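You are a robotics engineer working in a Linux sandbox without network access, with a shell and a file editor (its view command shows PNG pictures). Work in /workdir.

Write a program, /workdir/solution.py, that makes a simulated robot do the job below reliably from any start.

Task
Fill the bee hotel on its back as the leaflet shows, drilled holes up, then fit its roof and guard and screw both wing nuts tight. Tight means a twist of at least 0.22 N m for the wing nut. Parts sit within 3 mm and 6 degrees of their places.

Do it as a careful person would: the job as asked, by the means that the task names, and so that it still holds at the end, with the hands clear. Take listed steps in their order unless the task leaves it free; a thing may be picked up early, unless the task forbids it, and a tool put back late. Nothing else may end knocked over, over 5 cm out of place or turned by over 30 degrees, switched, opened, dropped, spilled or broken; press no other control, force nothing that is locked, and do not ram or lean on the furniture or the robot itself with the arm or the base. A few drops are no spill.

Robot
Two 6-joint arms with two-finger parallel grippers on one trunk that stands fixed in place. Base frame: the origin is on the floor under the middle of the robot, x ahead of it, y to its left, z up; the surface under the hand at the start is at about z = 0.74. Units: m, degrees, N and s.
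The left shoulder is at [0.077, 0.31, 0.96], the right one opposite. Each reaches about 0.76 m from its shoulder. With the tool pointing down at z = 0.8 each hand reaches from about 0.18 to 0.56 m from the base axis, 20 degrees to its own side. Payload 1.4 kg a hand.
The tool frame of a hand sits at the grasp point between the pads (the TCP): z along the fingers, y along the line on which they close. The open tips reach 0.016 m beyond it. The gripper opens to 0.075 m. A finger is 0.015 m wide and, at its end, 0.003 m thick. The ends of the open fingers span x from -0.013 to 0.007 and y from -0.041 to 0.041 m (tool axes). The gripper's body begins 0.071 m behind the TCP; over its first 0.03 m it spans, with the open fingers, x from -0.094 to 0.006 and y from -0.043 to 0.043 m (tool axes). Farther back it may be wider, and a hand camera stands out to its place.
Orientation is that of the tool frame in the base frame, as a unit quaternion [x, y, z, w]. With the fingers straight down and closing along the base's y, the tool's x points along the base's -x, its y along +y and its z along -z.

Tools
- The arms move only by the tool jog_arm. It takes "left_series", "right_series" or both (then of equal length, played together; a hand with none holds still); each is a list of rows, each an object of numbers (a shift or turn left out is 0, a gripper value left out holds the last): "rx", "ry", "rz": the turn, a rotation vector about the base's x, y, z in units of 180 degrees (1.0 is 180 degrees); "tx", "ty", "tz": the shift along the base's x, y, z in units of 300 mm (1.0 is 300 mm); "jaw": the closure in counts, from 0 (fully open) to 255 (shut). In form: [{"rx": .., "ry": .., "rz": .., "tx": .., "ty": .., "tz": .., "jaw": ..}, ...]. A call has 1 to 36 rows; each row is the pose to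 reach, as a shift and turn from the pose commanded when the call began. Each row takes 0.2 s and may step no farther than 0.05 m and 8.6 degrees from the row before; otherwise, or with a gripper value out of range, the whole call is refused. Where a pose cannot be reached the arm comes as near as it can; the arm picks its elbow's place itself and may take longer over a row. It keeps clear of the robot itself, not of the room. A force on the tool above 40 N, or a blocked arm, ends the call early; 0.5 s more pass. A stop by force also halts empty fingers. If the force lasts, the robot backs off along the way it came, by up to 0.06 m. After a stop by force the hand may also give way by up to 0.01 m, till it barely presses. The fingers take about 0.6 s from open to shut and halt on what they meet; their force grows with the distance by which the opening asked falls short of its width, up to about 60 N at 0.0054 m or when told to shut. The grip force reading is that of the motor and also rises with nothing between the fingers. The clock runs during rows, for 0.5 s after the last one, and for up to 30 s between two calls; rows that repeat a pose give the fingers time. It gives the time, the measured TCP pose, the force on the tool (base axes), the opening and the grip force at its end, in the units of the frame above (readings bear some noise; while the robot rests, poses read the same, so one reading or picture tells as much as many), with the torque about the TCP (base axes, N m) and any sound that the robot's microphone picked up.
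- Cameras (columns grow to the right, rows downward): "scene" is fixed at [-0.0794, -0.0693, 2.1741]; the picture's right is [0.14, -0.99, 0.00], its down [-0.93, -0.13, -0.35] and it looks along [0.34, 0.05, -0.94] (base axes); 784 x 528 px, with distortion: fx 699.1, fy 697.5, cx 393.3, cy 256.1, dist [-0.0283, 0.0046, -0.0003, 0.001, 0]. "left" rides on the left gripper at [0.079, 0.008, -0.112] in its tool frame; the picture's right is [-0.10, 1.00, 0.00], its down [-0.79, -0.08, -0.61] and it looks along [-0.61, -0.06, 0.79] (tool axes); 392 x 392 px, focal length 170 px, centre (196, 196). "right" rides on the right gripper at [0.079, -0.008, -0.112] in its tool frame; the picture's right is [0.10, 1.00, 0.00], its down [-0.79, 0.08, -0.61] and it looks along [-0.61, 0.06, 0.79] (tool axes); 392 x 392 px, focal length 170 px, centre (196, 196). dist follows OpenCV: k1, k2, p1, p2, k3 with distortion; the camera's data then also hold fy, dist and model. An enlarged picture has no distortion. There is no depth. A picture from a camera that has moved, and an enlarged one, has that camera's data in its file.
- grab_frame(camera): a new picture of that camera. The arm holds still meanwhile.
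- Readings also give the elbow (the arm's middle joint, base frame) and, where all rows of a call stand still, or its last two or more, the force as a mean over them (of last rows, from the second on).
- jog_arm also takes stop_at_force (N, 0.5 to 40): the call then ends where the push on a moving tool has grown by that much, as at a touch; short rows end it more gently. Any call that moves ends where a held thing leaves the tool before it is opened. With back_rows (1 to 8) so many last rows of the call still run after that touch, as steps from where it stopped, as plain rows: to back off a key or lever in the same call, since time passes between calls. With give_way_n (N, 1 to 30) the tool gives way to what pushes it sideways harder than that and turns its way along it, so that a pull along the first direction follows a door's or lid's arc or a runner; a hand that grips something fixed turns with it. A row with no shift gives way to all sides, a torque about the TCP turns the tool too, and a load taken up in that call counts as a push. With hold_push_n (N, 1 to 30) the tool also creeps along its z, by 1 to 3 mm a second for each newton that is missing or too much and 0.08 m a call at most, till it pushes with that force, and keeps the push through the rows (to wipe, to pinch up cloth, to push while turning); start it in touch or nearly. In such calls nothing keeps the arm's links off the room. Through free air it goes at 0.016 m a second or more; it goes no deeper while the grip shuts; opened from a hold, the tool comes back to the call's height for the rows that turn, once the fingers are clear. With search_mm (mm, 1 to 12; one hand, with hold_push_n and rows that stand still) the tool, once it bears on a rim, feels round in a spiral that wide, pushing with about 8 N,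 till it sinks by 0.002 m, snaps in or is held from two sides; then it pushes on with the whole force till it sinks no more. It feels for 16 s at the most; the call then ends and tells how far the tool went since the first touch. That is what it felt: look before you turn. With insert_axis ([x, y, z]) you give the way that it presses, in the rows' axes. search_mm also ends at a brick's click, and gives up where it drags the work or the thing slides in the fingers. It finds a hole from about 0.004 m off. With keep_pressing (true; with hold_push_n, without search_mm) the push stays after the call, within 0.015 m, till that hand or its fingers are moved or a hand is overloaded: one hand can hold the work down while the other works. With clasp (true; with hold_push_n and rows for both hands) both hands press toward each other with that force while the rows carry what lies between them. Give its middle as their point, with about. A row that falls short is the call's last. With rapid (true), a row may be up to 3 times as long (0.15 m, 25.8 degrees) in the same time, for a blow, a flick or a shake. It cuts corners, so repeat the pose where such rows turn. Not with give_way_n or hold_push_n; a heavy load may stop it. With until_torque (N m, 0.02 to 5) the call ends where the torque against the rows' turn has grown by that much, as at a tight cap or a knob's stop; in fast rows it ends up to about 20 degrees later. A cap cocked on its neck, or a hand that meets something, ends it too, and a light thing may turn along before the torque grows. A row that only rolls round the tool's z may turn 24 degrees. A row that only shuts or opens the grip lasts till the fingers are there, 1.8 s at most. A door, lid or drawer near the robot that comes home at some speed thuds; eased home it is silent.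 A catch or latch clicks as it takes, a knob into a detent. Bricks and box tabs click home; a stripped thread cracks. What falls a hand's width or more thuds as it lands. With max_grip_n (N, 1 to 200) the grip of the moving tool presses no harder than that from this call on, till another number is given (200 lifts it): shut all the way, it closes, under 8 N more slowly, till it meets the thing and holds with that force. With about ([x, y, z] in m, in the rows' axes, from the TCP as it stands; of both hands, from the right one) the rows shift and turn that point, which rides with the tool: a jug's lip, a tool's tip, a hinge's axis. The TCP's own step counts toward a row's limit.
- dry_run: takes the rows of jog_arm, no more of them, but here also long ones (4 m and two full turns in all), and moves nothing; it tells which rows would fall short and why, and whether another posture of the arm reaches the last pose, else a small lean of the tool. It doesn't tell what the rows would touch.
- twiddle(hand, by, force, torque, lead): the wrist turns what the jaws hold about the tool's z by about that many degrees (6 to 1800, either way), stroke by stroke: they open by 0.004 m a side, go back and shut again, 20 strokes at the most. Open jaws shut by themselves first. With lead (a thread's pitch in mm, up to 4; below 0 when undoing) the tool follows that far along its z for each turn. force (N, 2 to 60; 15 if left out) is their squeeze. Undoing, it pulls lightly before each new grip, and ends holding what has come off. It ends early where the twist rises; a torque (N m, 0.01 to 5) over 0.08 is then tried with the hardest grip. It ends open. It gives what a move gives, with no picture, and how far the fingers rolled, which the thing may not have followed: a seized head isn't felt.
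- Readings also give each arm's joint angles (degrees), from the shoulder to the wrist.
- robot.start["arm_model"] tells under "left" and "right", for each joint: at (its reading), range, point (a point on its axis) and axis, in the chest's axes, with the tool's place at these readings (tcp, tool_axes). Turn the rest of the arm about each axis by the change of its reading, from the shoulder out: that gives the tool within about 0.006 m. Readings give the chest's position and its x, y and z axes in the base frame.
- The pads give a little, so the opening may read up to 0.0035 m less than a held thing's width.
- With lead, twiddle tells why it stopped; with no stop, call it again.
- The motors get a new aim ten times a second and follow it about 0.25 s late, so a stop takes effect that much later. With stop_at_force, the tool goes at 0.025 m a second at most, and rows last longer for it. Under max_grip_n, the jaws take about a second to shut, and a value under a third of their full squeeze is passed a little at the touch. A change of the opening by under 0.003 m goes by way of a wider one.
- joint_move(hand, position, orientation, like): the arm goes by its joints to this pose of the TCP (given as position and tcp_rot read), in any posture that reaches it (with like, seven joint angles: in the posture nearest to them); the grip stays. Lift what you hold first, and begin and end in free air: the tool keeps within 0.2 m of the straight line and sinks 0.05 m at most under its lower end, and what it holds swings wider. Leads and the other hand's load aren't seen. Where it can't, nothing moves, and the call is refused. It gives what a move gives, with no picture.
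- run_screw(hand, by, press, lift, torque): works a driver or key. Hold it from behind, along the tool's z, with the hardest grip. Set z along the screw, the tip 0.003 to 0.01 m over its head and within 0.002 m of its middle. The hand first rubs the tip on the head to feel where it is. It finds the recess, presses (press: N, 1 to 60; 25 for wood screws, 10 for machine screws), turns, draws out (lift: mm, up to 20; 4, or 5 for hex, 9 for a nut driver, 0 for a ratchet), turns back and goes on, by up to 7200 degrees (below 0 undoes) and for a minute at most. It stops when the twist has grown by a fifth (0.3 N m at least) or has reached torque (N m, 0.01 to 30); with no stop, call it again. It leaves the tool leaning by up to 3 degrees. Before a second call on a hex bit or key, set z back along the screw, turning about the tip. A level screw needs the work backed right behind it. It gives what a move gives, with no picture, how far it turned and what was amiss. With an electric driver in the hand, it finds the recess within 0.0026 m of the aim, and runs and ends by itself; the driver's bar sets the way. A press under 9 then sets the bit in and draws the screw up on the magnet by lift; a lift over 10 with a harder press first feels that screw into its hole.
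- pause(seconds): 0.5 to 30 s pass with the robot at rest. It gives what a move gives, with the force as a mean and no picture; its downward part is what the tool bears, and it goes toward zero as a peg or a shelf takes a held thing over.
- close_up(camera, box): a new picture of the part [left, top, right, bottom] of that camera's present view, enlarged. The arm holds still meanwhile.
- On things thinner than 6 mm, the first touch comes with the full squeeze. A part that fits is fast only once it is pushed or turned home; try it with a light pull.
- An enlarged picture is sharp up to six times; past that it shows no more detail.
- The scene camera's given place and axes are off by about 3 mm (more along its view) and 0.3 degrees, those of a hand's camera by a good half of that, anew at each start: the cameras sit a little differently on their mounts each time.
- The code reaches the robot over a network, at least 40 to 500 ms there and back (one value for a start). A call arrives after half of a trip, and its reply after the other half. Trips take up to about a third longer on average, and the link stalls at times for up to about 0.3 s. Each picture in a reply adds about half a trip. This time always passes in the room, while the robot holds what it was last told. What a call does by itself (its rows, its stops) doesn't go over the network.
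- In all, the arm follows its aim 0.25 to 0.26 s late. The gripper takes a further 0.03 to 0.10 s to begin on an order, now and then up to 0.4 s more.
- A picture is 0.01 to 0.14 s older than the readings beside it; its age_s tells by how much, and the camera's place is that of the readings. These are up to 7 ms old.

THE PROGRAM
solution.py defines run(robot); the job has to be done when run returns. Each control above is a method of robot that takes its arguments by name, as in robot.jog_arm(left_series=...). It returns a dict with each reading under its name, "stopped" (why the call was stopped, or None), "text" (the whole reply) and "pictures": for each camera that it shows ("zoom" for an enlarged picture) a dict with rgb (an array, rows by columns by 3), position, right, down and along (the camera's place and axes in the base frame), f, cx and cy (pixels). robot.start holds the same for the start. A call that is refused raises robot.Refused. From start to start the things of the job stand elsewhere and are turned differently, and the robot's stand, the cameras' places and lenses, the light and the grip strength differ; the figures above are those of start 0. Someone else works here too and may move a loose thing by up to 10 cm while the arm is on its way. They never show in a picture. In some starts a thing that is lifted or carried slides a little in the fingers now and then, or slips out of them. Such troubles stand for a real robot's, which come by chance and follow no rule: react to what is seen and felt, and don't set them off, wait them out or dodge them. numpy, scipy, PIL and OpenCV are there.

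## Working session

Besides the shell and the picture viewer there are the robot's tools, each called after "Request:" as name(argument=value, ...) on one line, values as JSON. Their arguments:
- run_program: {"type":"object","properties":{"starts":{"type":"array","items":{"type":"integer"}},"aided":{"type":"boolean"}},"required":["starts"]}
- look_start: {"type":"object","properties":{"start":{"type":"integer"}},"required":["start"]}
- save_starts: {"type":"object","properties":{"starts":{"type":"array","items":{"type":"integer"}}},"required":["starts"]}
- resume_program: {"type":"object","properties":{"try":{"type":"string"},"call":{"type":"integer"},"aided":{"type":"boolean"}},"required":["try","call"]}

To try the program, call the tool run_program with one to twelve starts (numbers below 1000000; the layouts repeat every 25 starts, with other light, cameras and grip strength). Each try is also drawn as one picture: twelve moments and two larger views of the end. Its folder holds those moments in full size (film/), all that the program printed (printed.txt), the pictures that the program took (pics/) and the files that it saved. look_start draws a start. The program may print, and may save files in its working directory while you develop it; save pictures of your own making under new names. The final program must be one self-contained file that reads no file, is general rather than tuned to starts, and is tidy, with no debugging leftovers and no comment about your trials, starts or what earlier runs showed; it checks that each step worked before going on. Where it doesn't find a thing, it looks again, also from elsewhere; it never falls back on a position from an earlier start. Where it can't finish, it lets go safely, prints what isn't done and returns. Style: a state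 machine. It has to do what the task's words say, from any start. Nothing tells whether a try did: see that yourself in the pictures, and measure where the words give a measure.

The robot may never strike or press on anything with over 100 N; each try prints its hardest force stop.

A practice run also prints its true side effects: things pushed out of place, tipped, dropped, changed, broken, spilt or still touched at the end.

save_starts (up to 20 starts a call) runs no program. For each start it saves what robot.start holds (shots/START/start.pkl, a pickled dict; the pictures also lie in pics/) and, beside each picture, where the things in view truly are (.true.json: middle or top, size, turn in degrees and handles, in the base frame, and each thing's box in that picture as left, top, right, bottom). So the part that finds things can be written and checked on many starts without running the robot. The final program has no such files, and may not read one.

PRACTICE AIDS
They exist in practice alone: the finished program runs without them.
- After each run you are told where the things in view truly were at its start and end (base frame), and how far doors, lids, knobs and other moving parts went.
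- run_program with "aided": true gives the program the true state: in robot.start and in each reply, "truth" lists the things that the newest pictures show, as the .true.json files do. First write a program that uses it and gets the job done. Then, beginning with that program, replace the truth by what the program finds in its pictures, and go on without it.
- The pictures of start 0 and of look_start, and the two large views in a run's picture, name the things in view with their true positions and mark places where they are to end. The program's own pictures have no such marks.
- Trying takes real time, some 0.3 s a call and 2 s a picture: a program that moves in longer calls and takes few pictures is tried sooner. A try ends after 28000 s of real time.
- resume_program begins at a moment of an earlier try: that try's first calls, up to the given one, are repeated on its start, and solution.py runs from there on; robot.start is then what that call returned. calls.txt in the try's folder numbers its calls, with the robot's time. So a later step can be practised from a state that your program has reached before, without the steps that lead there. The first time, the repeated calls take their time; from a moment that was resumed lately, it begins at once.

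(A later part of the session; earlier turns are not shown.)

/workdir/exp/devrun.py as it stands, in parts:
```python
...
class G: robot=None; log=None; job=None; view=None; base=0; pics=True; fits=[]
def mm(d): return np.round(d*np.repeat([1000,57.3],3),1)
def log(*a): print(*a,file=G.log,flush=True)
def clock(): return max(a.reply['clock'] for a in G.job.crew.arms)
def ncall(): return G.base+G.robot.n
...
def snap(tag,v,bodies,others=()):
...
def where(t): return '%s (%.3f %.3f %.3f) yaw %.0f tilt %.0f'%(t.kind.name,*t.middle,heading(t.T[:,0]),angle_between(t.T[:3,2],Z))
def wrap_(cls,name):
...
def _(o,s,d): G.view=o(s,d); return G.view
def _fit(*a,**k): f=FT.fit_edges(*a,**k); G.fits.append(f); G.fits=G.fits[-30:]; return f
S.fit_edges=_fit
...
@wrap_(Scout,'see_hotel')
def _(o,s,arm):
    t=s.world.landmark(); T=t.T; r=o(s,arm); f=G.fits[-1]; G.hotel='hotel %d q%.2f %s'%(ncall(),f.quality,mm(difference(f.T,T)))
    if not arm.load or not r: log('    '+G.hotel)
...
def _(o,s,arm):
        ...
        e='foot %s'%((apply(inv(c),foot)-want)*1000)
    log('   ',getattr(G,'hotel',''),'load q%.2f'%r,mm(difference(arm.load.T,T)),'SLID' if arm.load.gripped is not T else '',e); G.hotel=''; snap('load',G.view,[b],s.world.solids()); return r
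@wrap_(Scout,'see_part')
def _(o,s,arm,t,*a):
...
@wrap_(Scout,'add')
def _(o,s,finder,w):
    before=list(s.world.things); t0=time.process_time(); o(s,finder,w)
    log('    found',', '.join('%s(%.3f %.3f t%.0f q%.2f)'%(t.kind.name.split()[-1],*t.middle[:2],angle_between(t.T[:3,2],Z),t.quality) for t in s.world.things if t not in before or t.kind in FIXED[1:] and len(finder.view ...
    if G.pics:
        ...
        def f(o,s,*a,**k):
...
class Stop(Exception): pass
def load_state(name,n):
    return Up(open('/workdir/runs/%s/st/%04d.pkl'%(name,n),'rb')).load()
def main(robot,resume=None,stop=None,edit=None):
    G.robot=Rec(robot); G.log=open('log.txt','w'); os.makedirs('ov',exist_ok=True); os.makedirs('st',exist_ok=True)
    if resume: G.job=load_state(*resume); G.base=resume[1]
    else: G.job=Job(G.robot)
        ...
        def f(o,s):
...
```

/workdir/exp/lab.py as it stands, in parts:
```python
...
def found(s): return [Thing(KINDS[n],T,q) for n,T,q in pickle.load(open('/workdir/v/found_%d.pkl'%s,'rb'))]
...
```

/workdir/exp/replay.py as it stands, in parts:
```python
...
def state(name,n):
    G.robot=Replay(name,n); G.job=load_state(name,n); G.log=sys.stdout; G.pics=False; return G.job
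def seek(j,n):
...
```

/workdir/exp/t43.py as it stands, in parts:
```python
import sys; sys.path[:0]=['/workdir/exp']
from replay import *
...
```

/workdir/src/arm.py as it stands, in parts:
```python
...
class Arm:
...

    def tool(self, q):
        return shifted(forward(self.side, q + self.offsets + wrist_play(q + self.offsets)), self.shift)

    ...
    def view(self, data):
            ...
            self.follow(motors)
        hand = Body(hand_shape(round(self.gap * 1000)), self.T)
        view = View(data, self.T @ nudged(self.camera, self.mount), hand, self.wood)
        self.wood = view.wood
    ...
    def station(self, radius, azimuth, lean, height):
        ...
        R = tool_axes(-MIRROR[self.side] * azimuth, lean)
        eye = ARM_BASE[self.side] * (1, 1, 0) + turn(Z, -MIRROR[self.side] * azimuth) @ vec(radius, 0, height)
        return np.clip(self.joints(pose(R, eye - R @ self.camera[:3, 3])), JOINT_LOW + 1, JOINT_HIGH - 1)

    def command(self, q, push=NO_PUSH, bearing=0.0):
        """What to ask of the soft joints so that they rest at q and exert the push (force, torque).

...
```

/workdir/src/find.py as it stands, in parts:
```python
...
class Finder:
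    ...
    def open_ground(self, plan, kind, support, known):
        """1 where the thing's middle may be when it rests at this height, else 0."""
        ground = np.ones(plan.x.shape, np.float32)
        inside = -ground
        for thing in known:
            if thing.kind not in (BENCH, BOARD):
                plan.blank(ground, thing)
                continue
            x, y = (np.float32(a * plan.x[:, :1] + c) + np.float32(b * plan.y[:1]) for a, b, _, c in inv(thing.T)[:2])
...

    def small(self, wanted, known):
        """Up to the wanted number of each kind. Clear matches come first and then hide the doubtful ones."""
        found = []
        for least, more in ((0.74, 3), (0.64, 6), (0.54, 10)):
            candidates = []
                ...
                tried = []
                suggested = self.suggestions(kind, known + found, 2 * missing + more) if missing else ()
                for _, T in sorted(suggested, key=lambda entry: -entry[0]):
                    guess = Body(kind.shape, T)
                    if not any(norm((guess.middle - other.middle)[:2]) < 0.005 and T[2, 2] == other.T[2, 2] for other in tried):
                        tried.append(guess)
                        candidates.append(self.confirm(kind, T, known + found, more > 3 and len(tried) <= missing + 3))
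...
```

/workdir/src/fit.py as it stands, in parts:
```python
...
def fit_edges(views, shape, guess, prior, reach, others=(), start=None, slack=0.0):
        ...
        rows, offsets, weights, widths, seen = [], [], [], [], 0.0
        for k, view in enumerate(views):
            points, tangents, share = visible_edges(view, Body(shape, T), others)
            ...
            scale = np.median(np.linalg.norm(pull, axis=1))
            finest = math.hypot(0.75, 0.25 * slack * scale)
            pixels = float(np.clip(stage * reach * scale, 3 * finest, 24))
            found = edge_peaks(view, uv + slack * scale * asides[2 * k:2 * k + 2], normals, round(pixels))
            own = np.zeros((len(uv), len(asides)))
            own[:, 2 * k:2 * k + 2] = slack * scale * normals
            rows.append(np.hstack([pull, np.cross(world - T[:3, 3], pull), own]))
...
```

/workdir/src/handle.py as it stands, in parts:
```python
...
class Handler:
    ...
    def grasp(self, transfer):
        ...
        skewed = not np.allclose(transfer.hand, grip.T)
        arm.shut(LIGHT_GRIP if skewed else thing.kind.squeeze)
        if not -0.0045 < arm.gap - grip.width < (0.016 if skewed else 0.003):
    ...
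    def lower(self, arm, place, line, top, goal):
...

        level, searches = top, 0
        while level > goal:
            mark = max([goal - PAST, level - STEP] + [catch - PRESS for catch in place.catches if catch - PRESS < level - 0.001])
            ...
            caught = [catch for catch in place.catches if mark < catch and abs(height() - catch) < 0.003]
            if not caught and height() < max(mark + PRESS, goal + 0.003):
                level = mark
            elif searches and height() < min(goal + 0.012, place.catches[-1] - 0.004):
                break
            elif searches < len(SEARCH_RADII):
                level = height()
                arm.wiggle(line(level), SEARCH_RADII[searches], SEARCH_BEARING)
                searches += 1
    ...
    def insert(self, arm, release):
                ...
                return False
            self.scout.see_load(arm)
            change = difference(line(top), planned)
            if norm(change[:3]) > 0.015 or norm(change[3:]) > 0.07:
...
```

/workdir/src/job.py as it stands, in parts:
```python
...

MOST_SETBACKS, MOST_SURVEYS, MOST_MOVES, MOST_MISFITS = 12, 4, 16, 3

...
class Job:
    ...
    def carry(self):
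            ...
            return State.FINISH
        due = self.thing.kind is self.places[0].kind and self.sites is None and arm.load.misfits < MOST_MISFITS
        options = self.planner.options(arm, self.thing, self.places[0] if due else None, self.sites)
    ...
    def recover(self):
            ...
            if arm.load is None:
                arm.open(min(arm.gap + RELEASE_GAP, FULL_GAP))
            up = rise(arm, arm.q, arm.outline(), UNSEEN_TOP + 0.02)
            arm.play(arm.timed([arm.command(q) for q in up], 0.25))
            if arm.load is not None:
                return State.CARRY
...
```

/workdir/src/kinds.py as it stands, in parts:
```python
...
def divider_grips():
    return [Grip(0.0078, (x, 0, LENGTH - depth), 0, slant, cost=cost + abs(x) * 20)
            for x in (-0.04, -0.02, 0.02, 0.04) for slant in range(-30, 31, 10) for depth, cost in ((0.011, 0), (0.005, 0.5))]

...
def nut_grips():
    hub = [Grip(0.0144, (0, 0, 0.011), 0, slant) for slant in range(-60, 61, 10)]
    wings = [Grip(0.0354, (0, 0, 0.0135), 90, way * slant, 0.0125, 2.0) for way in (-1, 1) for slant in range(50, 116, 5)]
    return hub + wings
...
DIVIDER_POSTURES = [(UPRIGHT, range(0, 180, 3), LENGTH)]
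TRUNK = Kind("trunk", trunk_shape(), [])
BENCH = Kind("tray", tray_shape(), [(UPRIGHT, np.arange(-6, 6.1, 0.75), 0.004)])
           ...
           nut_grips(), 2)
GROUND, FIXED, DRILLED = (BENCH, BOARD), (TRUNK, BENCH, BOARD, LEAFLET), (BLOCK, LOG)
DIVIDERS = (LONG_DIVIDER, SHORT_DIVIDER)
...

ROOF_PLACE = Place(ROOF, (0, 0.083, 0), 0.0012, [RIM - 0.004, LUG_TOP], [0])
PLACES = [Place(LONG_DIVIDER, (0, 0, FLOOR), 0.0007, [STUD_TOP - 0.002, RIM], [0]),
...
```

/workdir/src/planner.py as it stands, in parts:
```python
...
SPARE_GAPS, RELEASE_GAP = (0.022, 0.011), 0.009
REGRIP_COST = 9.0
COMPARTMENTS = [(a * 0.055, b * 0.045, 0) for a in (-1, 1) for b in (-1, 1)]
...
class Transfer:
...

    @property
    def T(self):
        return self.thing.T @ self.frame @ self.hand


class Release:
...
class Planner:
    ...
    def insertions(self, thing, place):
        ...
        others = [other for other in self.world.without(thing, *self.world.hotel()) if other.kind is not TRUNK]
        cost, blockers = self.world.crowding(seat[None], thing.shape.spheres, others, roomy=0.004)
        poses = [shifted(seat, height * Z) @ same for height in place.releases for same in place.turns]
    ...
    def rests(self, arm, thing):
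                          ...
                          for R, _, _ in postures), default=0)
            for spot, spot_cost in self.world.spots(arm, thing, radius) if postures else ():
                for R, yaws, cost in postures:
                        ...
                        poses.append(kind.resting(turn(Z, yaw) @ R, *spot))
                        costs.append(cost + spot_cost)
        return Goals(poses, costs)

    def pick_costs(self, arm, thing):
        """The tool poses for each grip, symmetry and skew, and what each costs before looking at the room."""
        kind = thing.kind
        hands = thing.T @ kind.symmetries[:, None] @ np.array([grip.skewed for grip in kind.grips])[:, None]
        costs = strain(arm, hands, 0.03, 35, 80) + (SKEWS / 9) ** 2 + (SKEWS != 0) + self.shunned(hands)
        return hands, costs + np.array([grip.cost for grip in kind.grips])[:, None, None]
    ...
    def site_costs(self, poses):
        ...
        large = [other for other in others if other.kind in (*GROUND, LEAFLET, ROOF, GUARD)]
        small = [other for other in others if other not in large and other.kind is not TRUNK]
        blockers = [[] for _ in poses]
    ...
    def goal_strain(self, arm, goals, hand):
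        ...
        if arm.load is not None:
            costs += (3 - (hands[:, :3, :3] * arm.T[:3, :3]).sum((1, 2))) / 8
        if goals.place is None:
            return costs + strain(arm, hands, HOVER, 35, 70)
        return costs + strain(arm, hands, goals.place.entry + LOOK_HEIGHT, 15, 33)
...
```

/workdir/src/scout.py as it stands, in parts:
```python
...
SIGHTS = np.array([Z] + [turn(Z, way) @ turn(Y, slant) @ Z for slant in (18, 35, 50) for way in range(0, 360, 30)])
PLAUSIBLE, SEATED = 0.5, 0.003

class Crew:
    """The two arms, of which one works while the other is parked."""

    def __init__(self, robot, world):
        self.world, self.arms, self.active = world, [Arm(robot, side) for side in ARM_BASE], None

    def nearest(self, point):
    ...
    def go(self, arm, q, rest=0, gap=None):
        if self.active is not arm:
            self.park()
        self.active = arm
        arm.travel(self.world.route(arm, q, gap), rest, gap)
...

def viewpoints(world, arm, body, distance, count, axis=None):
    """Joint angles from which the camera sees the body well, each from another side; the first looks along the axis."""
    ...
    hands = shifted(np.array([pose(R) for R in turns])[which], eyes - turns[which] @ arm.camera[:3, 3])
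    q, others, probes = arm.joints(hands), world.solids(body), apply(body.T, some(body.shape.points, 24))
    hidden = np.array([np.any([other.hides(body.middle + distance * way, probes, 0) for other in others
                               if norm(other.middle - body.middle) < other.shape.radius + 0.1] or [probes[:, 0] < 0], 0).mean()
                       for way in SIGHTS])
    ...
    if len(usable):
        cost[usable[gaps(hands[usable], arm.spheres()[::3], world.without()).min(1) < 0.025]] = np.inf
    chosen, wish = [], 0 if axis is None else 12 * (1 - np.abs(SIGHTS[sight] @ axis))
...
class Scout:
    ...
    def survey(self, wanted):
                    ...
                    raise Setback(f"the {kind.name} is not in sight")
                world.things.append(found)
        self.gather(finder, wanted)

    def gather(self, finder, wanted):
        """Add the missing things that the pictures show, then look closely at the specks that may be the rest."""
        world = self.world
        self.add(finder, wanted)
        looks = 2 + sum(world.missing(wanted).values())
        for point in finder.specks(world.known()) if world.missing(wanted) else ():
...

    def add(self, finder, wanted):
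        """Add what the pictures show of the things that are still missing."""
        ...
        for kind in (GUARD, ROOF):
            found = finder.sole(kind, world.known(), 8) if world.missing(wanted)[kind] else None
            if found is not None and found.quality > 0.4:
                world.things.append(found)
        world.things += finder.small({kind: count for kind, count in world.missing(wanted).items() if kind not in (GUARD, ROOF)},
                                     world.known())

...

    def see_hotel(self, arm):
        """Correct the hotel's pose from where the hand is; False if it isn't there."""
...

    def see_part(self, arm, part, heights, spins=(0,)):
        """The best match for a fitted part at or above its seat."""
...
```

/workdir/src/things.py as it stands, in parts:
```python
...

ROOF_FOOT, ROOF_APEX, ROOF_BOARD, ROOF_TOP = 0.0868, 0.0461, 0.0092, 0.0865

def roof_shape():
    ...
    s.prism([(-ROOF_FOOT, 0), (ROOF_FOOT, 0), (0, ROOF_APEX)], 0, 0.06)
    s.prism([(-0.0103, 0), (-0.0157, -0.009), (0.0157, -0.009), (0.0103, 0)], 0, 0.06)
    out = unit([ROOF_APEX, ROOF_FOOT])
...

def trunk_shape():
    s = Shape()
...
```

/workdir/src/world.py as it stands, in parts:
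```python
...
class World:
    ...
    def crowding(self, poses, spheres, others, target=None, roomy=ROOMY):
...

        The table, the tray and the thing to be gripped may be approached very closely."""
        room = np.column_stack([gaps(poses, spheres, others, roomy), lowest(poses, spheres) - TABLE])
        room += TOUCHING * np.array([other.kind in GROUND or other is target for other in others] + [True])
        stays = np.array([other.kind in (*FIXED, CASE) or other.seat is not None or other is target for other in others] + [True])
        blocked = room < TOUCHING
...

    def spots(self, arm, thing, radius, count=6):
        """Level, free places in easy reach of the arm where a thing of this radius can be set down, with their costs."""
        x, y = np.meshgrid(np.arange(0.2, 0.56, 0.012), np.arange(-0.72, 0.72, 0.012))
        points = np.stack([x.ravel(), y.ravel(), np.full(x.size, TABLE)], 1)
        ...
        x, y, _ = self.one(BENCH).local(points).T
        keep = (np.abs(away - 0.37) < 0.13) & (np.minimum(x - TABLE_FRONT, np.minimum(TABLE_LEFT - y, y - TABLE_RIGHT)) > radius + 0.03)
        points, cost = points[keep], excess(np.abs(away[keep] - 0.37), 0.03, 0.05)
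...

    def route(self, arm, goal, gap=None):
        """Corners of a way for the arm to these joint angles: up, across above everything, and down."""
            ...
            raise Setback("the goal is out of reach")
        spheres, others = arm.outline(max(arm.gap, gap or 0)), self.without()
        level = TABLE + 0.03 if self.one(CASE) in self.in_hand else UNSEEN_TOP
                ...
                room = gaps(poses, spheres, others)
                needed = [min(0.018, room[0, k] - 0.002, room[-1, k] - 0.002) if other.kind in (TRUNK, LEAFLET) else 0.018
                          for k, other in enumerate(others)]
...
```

View /workdir/v/a.png

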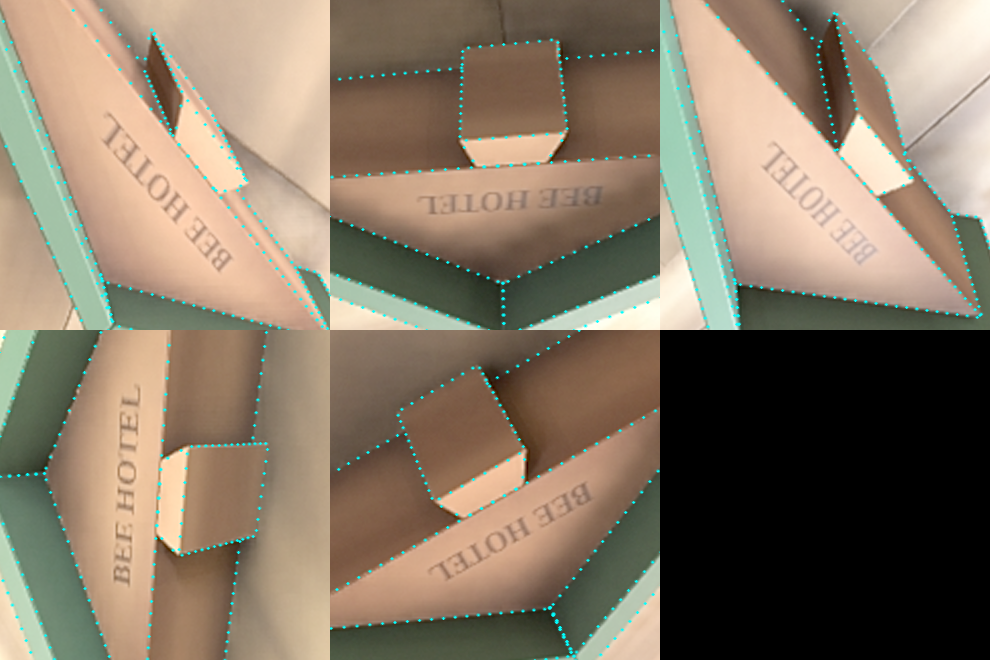

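```bash
cd /workdir
cp -r src src_028; cat > /tmp/e1.py <<'E'
import sys; sys.path[:0]=['/workdir/exp']
from sub import sub
sub('src/things.py',
"    s.prism([(-0.0103, 0), (-0.0157, -0.009), (0.0157, -0.009), (0.0103, 0)], 0, 0.06)",
"    s.prism([(-0.0103, 0), (-0.0157, -0.009), (0.0157, -0.009), (0.0103, 0)], TONGUE_FOOT, 0.06)",
"ROOF_FOOT, ROOF_APEX, ROOF_BOARD, ROOF_TOP = 0.0868, 0.0461, 0.0092, 0.0865",
"ROOF_FOOT, ROOF_APEX, ROOF_BOARD, ROOF_TOP, TONGUE_FOOT = 0.0868, 0.0461, 0.0092, 0.0865, 0.0057",
'''def trunk_shape():''',
'''def wrist_shape():
    """The room that a hand takes behind its fingers, with its camera and a margin."""
    s = Shape()
    s.box(-0.11, 0.025, -0.07, 0.07, -0.3, -0.05, False)
    s.box(0, 0.12, -0.035, 0.035, -0.16, -0.09, False)
    return s


def counter_shape():
    """The kitchen counter at the table's front left corner, in the tray's frame."""
    s = Shape()
    s.box(-0.8, TABLE_FRONT + 0.002, TABLE_LEFT - 0.018, 0.95, 0, 0.172, False)
    return s


def trunk_shape():''')
sub('src/kinds.py',
"for x in (-0.04, -0.02, 0.02, 0.04) for slant","for x in (-0.04, -0.02, -0.012, 0.012, 0.02, 0.04) for slant",
"cost=cost + abs(x) * 20)","cost=cost + abs(x) * 50)",
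"range(50, 116, 5)","range(50, 141, 5)",
'''TRUNK = Kind("trunk", trunk_shape(), [])''',
'''TRUNK, WRIST = Kind("trunk", trunk_shape(), []), Kind("wrist", wrist_shape(), [])
COUNTER = Kind("counter", counter_shape(), [])''',
"(TRUNK, BENCH, BOARD, LEAFLET)","(TRUNK, COUNTER, BENCH, BOARD, LEAFLET)",
"Place(ROOF, (0, 0.083, 0), 0.0012, [RIM - 0.004, LUG_TOP], [0])",
"Place(ROOF, (0, 0.0838, 0), 0.0009, [RIM - TONGUE_FOOT - 0.001, LUG_TOP - TONGUE_FOOT - 0.001], [0])")
sub('src/fit.py',
"""    `slack` is the distance by which each picture may be off to the side.\"\"\"""",
"""    `slack` is the distance, or for each picture one, by which it may be off to the side.\"\"\"""",
"        for k, view in enumerate(views):","        for k, (view, loose) in enumerate(zip(views, np.broadcast_to(slack, len(views)))):",
"0.25 * slack * scale)","0.25 * loose * scale)","uv + slack * scale * asides","uv + loose * scale * asides","= slack * scale * normals","= loose * scale * normals")
sub('src/arm.py',
'''        eye = ARM_BASE[self.side] * (1, 1, 0) + turn(Z, -MIRROR[self.side] * azimuth) @ vec(radius, 0, height)
        return np.clip(self.joints(pose(R, eye - R @ self.camera[:3, 3])), JOINT_LOW + 1, JOINT_HIGH - 1)''',
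'''        eye = ARM_BASE[self.side] * (1, 1, 0) + turn(Z, -MIRROR[self.side] * azimuth) @ vec(radius, 0, height)
        q = self.joints(pose(R, eye - R @ self.camera[:3, 3]))
        if not q[2] > STRETCHED + 2:
            return self.station(radius - 0.01, azimuth, lean, height)
        return np.clip(q, JOINT_LOW + 1, JOINT_HIGH - 1)''')
sub('src/find.py',
'''        ground = np.ones(plan.x.shape, np.float32)
        inside = -ground
''','''        ground = np.ones(plan.x.shape, np.float32)
        inside = -ground
        for case in (thing for thing in known if thing.kind is CASE and support > TRAY):
            plan.blank(ground, case)
            return 1 - ground
''',
"    def small(self, wanted, known):","    def small(self, wanted, known, supports=(TABLE, TRAY)):",
"        for least, more in ((0.74, 3), (0.64, 6), (0.54, 10)):","        for least, more in ((0.74, 3), (0.64, 6), (0.54, 10))[:3 if TABLE in supports else 2]:",
"self.suggestions(kind, known + found, 2 * missing + more) if","self.suggestions(kind, known + found, 2 * missing + more, supports) if",
"and T[2, 2] == other.T[2, 2] for other in tried):","and T[2, 2] == other.T[2, 2]\n                               and abs(T[2, 3] - other.T[2, 3]) < 0.012 for other in tried):")
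sub('src/world.py',
'''        The table, the tray and the thing to be gripped may be approached very closely."""''',
'''        The thing to be gripped may be approached very closely, and the table and the tray may be grazed."""''',
"np.array([other.kind in GROUND or other is target for other in others] + [True])\n        stays",
"np.array([2 * (other.kind in GROUND) + (other is target) for other in others] + [2])\n        stays",
"def spots(self, arm, thing, radius, count=6):","def spots(self, arm, thing, radius, count):",
"np.arange(0.2, 0.56, 0.012)","np.arange(0.2, 0.64, 0.012)",
"(np.abs(away - 0.37) < 0.13) &","(np.abs(away - 0.41) < 0.17) &",
"def route(self, arm, goal, gap=None):","def route(self, arm, goal, gap=None, more=()):",
"arm.outline(max(arm.gap, gap or 0)), self.without()","arm.outline(max(arm.gap, gap or 0)), [*self.without(), *more]",
"if other.kind in (TRUNK, LEAFLET) else 0.018","if other.kind in (*FIXED, WRIST) else 0.018")
sub('src/planner.py',
"REGRIP_COST = 9.0","REGRIP_COST, MISFIT_COST = 9.0, 2.0\nSMALL = 0.035",
"self.world.crowding(seat[None], thing.shape.spheres, others, roomy=0.004)","self.world.crowding(shifted(seat, 0.003 * Z)[None], thing.shape.spheres, others, roomy=0.004)",
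"self.world.spots(arm, thing, radius) if postures else ():","self.world.spots(arm, thing, min(radius, SMALL), 6 if radius < SMALL else 40) if postures else ():",
'''                        costs.append(cost + spot_cost)
        return Goals(poses, costs)''',
'''                        costs.append(cost + spot_cost)
        goals = Goals(poses, costs)
        if poses and kind.shape.radius > 1.5 * SMALL:
            others = self.world.without(thing)
            room = gaps(shifted(goals.poses, 0.003 * Z), kind.shape.spheres, others + self.world.reserved)
            room[:, :len(others)] += FAR_OFF * np.array([other.kind in GROUND for other in others]) * (room[:, :len(others)] > 0)
            goals.costs += np.where(room.min(1) > 0.006, REGRIP_COST + excess(-room.min(1), -0.02, 0.008), np.inf)
        return goals''',
"        small = [other for other in others if other not in large and other.kind is not TRUNK]","        small = [other for other in others if other not in large and other.kind not in FIXED]",
'''            costs += (3 - (hands[:, :3, :3] * arm.T[:3, :3]).sum((1, 2))) / 8
''','''            costs += (3 - (hands[:, :3, :3] * arm.T[:3, :3]).sum((1, 2))) / 8
            costs += 0 if goals.place is None else MISFIT_COST * arm.load.misfits
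''')
sub('src/scout.py',
"PLAUSIBLE, SEATED = 0.5, 0.003","HOTEL_LEVELS = tuple(TABLE + vec(FLOOR, PEG_TOP, RIM - 0.001, RIM + GUARD_PLATE))\nPLAUSIBLE, SEATED = 0.5, 0.003",
'''    """The two arms, of which one works while the other is parked."""

    def __init__(self, robot, world):
        self.world, self.arms, self.active = world, [Arm(robot, side) for side in ARM_BASE], None
''','''    """The two arms, of which one works while the other is parked, or comes over as a helper to look."""

    def __init__(self, robot, world):
        self.world, self.arms = world, [Arm(robot, side) for side in ARM_BASE]
        self.active = self.helper = None

    def idle(self):
        return next(arm for arm in self.arms if arm is not self.active)

    def busy(self):
        """The working hand and its load, as things in the other arm's way."""
        return [Thing(WRIST, self.active.T), *(Thing(self.active.load.thing.kind, body.T) for body in self.active.held())]

    def summon(self, q):
        self.helper = self.idle()
        self.helper.travel(self.world.route(self.helper, q, more=self.busy()), STILL)

    def dismiss(self):
        if self.helper is not None:
            self.helper.travel(self.world.route(self.helper, self.helper.station(*PARK), more=self.busy()))
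        self.helper = None
''',
'''        if self.active is not arm:
            self.park()
''','''        self.dismiss()
        if self.active is not arm:
            self.park()
''',
"def viewpoints(world, arm, body, distance, count, axis=None):","def viewpoints(world, arm, body, distance, count, axis=None, more=()):",
"    q, others, probes = arm.joints(hands), world.solids(body), apply(body.T, some(body.shape.points, 24))",
"    q, probes = arm.joints(hands), apply(body.T, some(body.shape.points, 24))\n    others = [other for other in (*world.solids(), *more) if other is not body]",
"if norm(other.middle - body.middle) < other.shape.radius + 0.1]","if norm(other.middle - body.middle) < other.shape.radius + 0.1]",
"arm.spheres()[::3], world.without()).min(1)","arm.spheres()[::3], [*world.without(), *more]).min(1)",
'''                world.things.append(found)
        self.gather(finder, wanted)''','''                world.things += [found, Thing(COUNTER, levelled(found.T, TABLE))] if kind is BENCH else [found]
        self.gather(finder, wanted)''',
'''        """Add the missing things that the pictures show, then look closely at the specks that may be the rest."""
        world = self.world
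        self.add(finder, wanted)
''','''        """Add the missing things that the pictures show on the table or the hotel, then look closely at other specks."""
        world, middle = self.world, self.world.one(CASE).middle[:2]
        self.add(finder, wanted)
        if world.missing(wanted) and len(world.hotel()) > 1:
            self.add(Finder(finder.views, middle - 0.13, middle + 0.13), wanted, HOTEL_LEVELS)
''',
'''    def add(self, finder, wanted):''','''    def add(self, finder, wanted, supports=(TABLE, TRAY)):''',
"if world.missing(wanted)[kind] else None","if world.missing(wanted)[kind] and TABLE in supports else None",
'''        world.things += finder.small({kind: count for kind, count in world.missing(wanted).items() if kind not in (GUARD, ROOF)},
                                     world.known())''',
'''        small = {kind: count for kind, count in world.missing(wanted).items() if kind not in (GUARD, ROOF)}
        world.things += finder.small(small, world.known(), supports)''')
s=open('src/scout.py').read()
a=s.index('    def see_hotel(self, arm):'); b=s.index('    def see_part(')
s=s[:a]+'''    def hotel_in(self, view, more):
        landmark = self.world.landmark()
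        guess, others = Body(landmark.shape, levelled(landmark.T, landmark.support)), self.world.solids(landmark) + more
        prior, start = spread(0.008, 0.003, 0.6, 2), sweep(view, guess, others, 0.012)
        for reach in (0.004, 0.002):
            fit = fit_edges([view], guess.shape, guess.T, prior, reach, others, start)
            start = fit.T
        return fit

    def see_hotel(self, arm):
        """Correct the hotel's pose from where the hand is; False if it isn't there."""
        landmark = self.world.landmark()
        fit = self.hotel_in(arm.look(landmark.middle, 0.25), arm.held())
        if fit.quality > PLAUSIBLE:
            self.world.move(landmark, fit.T)
        return fit.quality > PLAUSIBLE

    def side_views(self, arm):
        """The other arm's picture of the load over the hotel, if it gets one. The hotel in it tells where it was taken."""
        crew, landmark, busy = self.crew, self.world.landmark(), self.crew.busy()
        helper, views = crew.idle(), []
        for q in viewpoints(self.world, helper, busy[-1], 0.25, 1, arm.T[:3, 1], busy):
            try:
                crew.summon(q)
            except Setback as trouble:
                print(f"no view from the side: {trouble}")
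                break
            view = helper.look((landmark.middle + 2 * busy[-1].middle) / 3, 0.26)
            fit = self.hotel_in(view, [arm.body, busy[-1]])
            view.T = landmark.T @ inv(fit.T) @ view.T
            views += [view] * (fit.quality > PLAUSIBLE)
        crew.dismiss()
        return views

    def see_load(self, arm, beside=()):
        """Measure how the load lies in the fingers; True if it has slid.

        The hand's own camera sees a slide poorly: without a view from the side it has to fit clearly better."""
        load, body = arm.load, arm.held()[0]
        views, others = [arm.look(body.middle, 2.3 * body.shape.radius + 0.01), *beside], self.world.solids() + [arm.body]
        pivot, slack = -arm.T[:3, :3] @ load.gripped[:3, 3], [0] + [0.001] * len(beside)

        def fitted(hold, give):
            skew = 0.6 * len(views)
            prior = spread((0.001 * give, 0.0015), 0.001 * give, (skew, 0.7 * give * len(views)), skew, arm.T[:3, :3], pivot)
            fit = fit_edges(views, body.shape, arm.T @ hold, prior, 0.002 + 0.001 * give, others, slack=slack)
            return fit_edges(views, body.shape, arm.T @ hold, prior, 0.0015, others, fit.T, slack)

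        down = arm.T[:3, :3].T @ -Z * (1, 0, 1)
        still = fitted(load.gripped, 1)
        slid = max((fitted(pose(turn(Y, tilt), depth * down) @ load.gripped, 3) for depth in (0, 0.005, 0.01)
                    for tilt in (0, -7, 7, -14, 14)[:5 if beside else 3]), key=lambda fit: fit.quality)
        margin = 0.01 if beside else 0.2 if load.thing.kind in DIVIDERS else 0.07
        best = slid if slid.quality > max(still.quality + margin, PLAUSIBLE) else still
        load.T = inv(arm.T) @ best.T
        if beside and best.quality > PLAUSIBLE:
            load.gripped = load.T
        return best is slid

'''+s[b:]
open('src/scout.py','w').write(s)
sub('src/arm.py',
'''        hand = Body(hand_shape(round(self.gap * 1000)), self.T)
        view = View(data, self.T @ nudged(self.camera, self.mount), hand, self.wood)''',
'''        view = View(data, self.T @ nudged(self.camera, self.mount), self.body, self.wood)''',
'''    def tool(self, q):''','''    @property
    def body(self):
        return Body(hand_shape(round(self.gap * 1000)), self.T)

    def tool(self, q):''')
sub('src/handle.py',
"arm.shut(LIGHT_GRIP if skewed else thing.kind.squeeze)","arm.shut(LIGHT_GRIP + 6 * thing.kind.weight if skewed else thing.kind.squeeze)",
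'''        level, searches = top, 0
''','''        level, searches, stuck = top, 0, top
''',
'''            if not caught and height() < max(mark + PRESS, goal + 0.003):
                level = mark
            elif searches and height() < min(goal + 0.012, place.catches[-1] - 0.004):''',
'''            searches *= height() > stuck - 0.0045
            if not caught and height() < max(mark + PRESS, goal + 0.003):
                level = mark
            elif searches and height() < min(goal + 0.012, place.catches[-1] - 0.005):''',
'''                level = height()
                arm.wiggle''','''                level = stuck = height()
                arm.wiggle''',
'''            self.scout.see_load(arm)
            change =''','''            if not attempt or self.scout.see_load(arm):
                self.scout.see_load(arm, self.scout.side_views(arm))
            change =''')
sub('src/job.py',
"MOST_SETBACKS, MOST_SURVEYS, MOST_MOVES, MOST_MISFITS = 12, 4, 16, 3","MOST_SETBACKS, MOST_SURVEYS, MOST_MOVES = 12, 4, 16",
" and self.sites is None and arm.load.misfits < MOST_MISFITS"," and self.sites is None",
'''                arm.open(min(arm.gap + RELEASE_GAP, FULL_GAP))
            up = rise''','''                arm.open(min(arm.gap + RELEASE_GAP, FULL_GAP))
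            else:
                arm.shut(arm.load.thing.kind.squeeze)
            up = rise''')
sub('exp/devrun.py',
'''def _(o,s,arm):
    T=arm.load.gripped; r=o(s,arm); b=arm.held()[0]; rel=G.job.release; e=\'\'''',
'''def _(o,s,arm,beside=()):
    T=arm.load.gripped; r=o(s,arm,beside); b=arm.held()[0]; rel=G.job.release; e=''; ff=min(G.fits,key=lambda f:norm(difference(f.T,b.T)))
    for v in beside: snap('side',v,[b],s.world.solids()+[arm.body])''',
"'load q%.2f'%r,mm(difference(arm.load.T,T)),'SLID' if arm.load.gripped is not T else '',e)","'%s q%.2f'%('both' if beside else 'load',ff.quality),mm(difference(arm.load.T,T)),'SLID' if r else '',e)",
"G.fits=G.fits[-30:]","G.fits=G.fits[-40:]",
'''def _(o,s,finder,w):
    before=list(s.world.things); t0=time.process_time(); o(s,finder,w)''','''def _(o,s,finder,w,*a):
    before=list(s.world.things); t0=time.process_time(); o(s,finder,w,*a)''',
"t.kind in FIXED[1:]","t.kind in FIXED[2:]",
'''@wrap_(Scout,'see_part')''','''@wrap_(Scout,'side_views')
def _(o,s,arm):
    n=ncall(); G.fits=[]; r=o(s,arm); c=s.world.landmark()
    if G.fits: f=G.fits[-1]; log('    side q%.2f'%f.quality,mm(difference(f.T,c.T)),'across %.2f'%abs(unit(G.view.eye-arm.T[:3,3])@arm.T[:3,1]))
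    else: log('    side NONE')
    return r
@wrap_(Scout,'see_part')''',
'''    if resume: G.job=load_state(*resume); G.base=resume[1]''','''    if resume: G.job=load_state(*resume); G.base=resume[1]; upgrade(G.job)''',
'''def main(robot''','''def upgrade(j):
    j.crew.__dict__.setdefault('helper',None)
    if j.world.one(BENCH) and not j.world.one(COUNTER): j.world.things.append(Thing(COUNTER,levelled(j.world.one(BENCH).T,TABLE)))
def main(robot''')
sub('exp/replay.py',"G.job=load_state(name,n); G.log","G.job=load_state(name,n); upgrade(G.job); G.log")
E
python /tmp/e1.py && python exp/t43.py 2>&1 | cut -c1-200 | grep -v "^\['case"
```

```text
case (0.362 0.015 0.787) yaw -90 tilt 0
roof (0.574 -0.365 0.788) yaw -110 tilt 1
left grips reachable 0 of 108
   ins 1 strain ok 0 release ok 0 pick room ok 0 goal cost 0.0
   rest 672 strain ok 0 release ok 0 pick room ok 0 goal cost 18.0
right grips reachable 74 of 108
     68 0.7256515775034446 [] []
     69 0.7256515775034543 [] []
   ins 1 strain ok 8 release ok 8 pick room ok 8 goal cost 0.0
     0 1.910976171512861 [] []
     1 0.7256515775034675 [] []
   rest 456 strain ok 74 release ok 74 pick room ok 66 goal cost 18.0
wing nut (0.237 -0.394 0.747) yaw -91 tilt 107
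left grips reachable 0 of 51
   ins 24 strain ok 0 release ok 0 pick room ok 0 goal cost 0.36
   rest 804 strain ok 0 release ok 0 pick room ok 0 goal cost 9.0
right grips reachable 34 of 51
   ins 24 strain ok 3 release ok 3 pick room ok 0 goal cost 0.36
     27 3.616842499614973 [] []
     28 2.3068932055868956 [] []
   rest 804 strain ok 31 release ok 29 pick room ok 5 goal cost 9.0
[ -14.9   -1.7   59.5   -0.1 -177.    -2.9]
2 [inf inf]
[3.8 3.3] [[  51.6   51.4   67.7   62.3   85.4 -127.8]
 [  49.2   60.4   50.9   69.4   92.3   49.9]] [[  51.6   48.3   52.5   80.7   85.4 -127.8]
 [  49.2   64.4   22.1   94.1   92.3   49.9]]
288 [ inf  inf  inf 20.6]
[3.5 3.5] [[-4.1 44.5 82.3 51.3 90.8 -3.7]
 [-4.7 44.9 81.6 52.2 91.5 10.7]] [[-4.1 38.8 70.6 68.6 90.8 -3.7]
 [-4.7 39.3 69.8 69.5 91.5 10.7]]
```

```bash
cd /workdir; ls runs/028_start78/st | sed -n '1,20p' | tr '\n' ' '; cat > solution.py <<'E'
import sys; sys.path[:0]=['/workdir/exp']
from devrun import *
def run(robot): main(robot, resume=('028_start78',165), stop=lambda j:len(PLACES)-len(j.places)>=4 or clock()>700)
E
```

```text
0000.pkl 0002.pkl 0031.pkl 0120.pkl 0124.pkl 0130.pkl 0137.pkl 0144.pkl 0152.pkl 0160.pkl 0165.pkl 0173.pkl 0190.pkl 0191.pkl 0212.pkl 0213.pkl 0233.pkl 0234.pkl 0235.pkl 0236.pkl 
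```

Request:
resume_program(try="028_start78", call=165)

```text
start 78: the program ran to its end; ended at 551 s after 119 calls; force stops 0; side effects: none; picture: runs/029_start78/film.png
truly, at the start (base frame, m): hotel case middle [0.476, -0.005, 0.787], turned -90.0 degrees; long divider middle [0.605, 0.34, 0.777], turned -90.0 degrees; short divider middle [0.55, 0.34, 0.777], turned -90.0 degrees; bamboo cane middle [0.368, 0.489, 0.769], turned -175.0 degrees; bamboo cane middle [0.374, 0.419, 0.777], turned 127.0 degrees; bamboo cane middle [0.588, 0.198, 0.777], turned -164.0 degrees; bamboo cane middle [0.675, 0.273, 0.769], turned -116.0 degrees; bamboo cane middle [0.421, 0.36, 0.777], turned 176.0 degrees; bamboo cane middle [0.445, 0.49, 0.769], turned -174.0 degrees; nesting tube middle [0.287, 0.372, 0.769], turned 127.0 degrees; nesting tube middle [0.316, 0.097, 0.769], turned -31.0 degrees; nesting tube middle [0.37, 0.378, 0.777], turned -5.0 degrees; nesting tube middle [0.364, 0.046, 0.769], turned 69.0 degrees; drilled block middle [0.292, 0.449, 0.773], turned 88.0 degrees; drilled block middle [0.393, 0.307, 0.777], turned 57.0 degrees; birch log middle [0.532, 0.223, 0.777], turned 166.0 degrees
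truly, at the end (base frame, m): hotel case middle [0.387, 0.0, 0.787], turned 120.0 degrees; long divider middle [0.391, 0.002, 0.781], turned 120.0 degrees; short divider middle [0.39, 0.002, 0.781], turned -150.0 degrees; bamboo cane middle [0.413, -0.002, 0.781], turned -142.0 degrees; bamboo cane middle [0.373, 0.419, 0.777], turned 127.0 degrees; bamboo cane middle [0.587, 0.199, 0.777], turned -164.0 degrees; bamboo cane middle [0.675, 0.273, 0.769], turned -116.0 degrees; bamboo cane middle [0.424, -0.02, 0.781], turned 8.0 degrees; bamboo cane middle [0.445, 0.49, 0.769], turned -174.0 degrees; nesting tube middle [0.287, 0.372, 0.769], turned 127.0 degrees; nesting tube middle [0.316, 0.097, 0.769], turned -31.0 degrees; nesting tube middle [0.38, 0.193, 0.777], turned 121.0 degrees; drilled block middle [0.291, 0.449, 0.773], turned 88.0 degrees; drilled block middle [0.392, 0.307, 0.777], turned 57.0 degrees; gable roof middle [0.613, -0.407, 0.791], turned 172.0 degrees; mesh guard middle [0.479, -0.201, 0.766], turned 80.0 degrees
no view from the side: there is no free way for the arm
no view from the side: there is no free way for the arm
stopped
```

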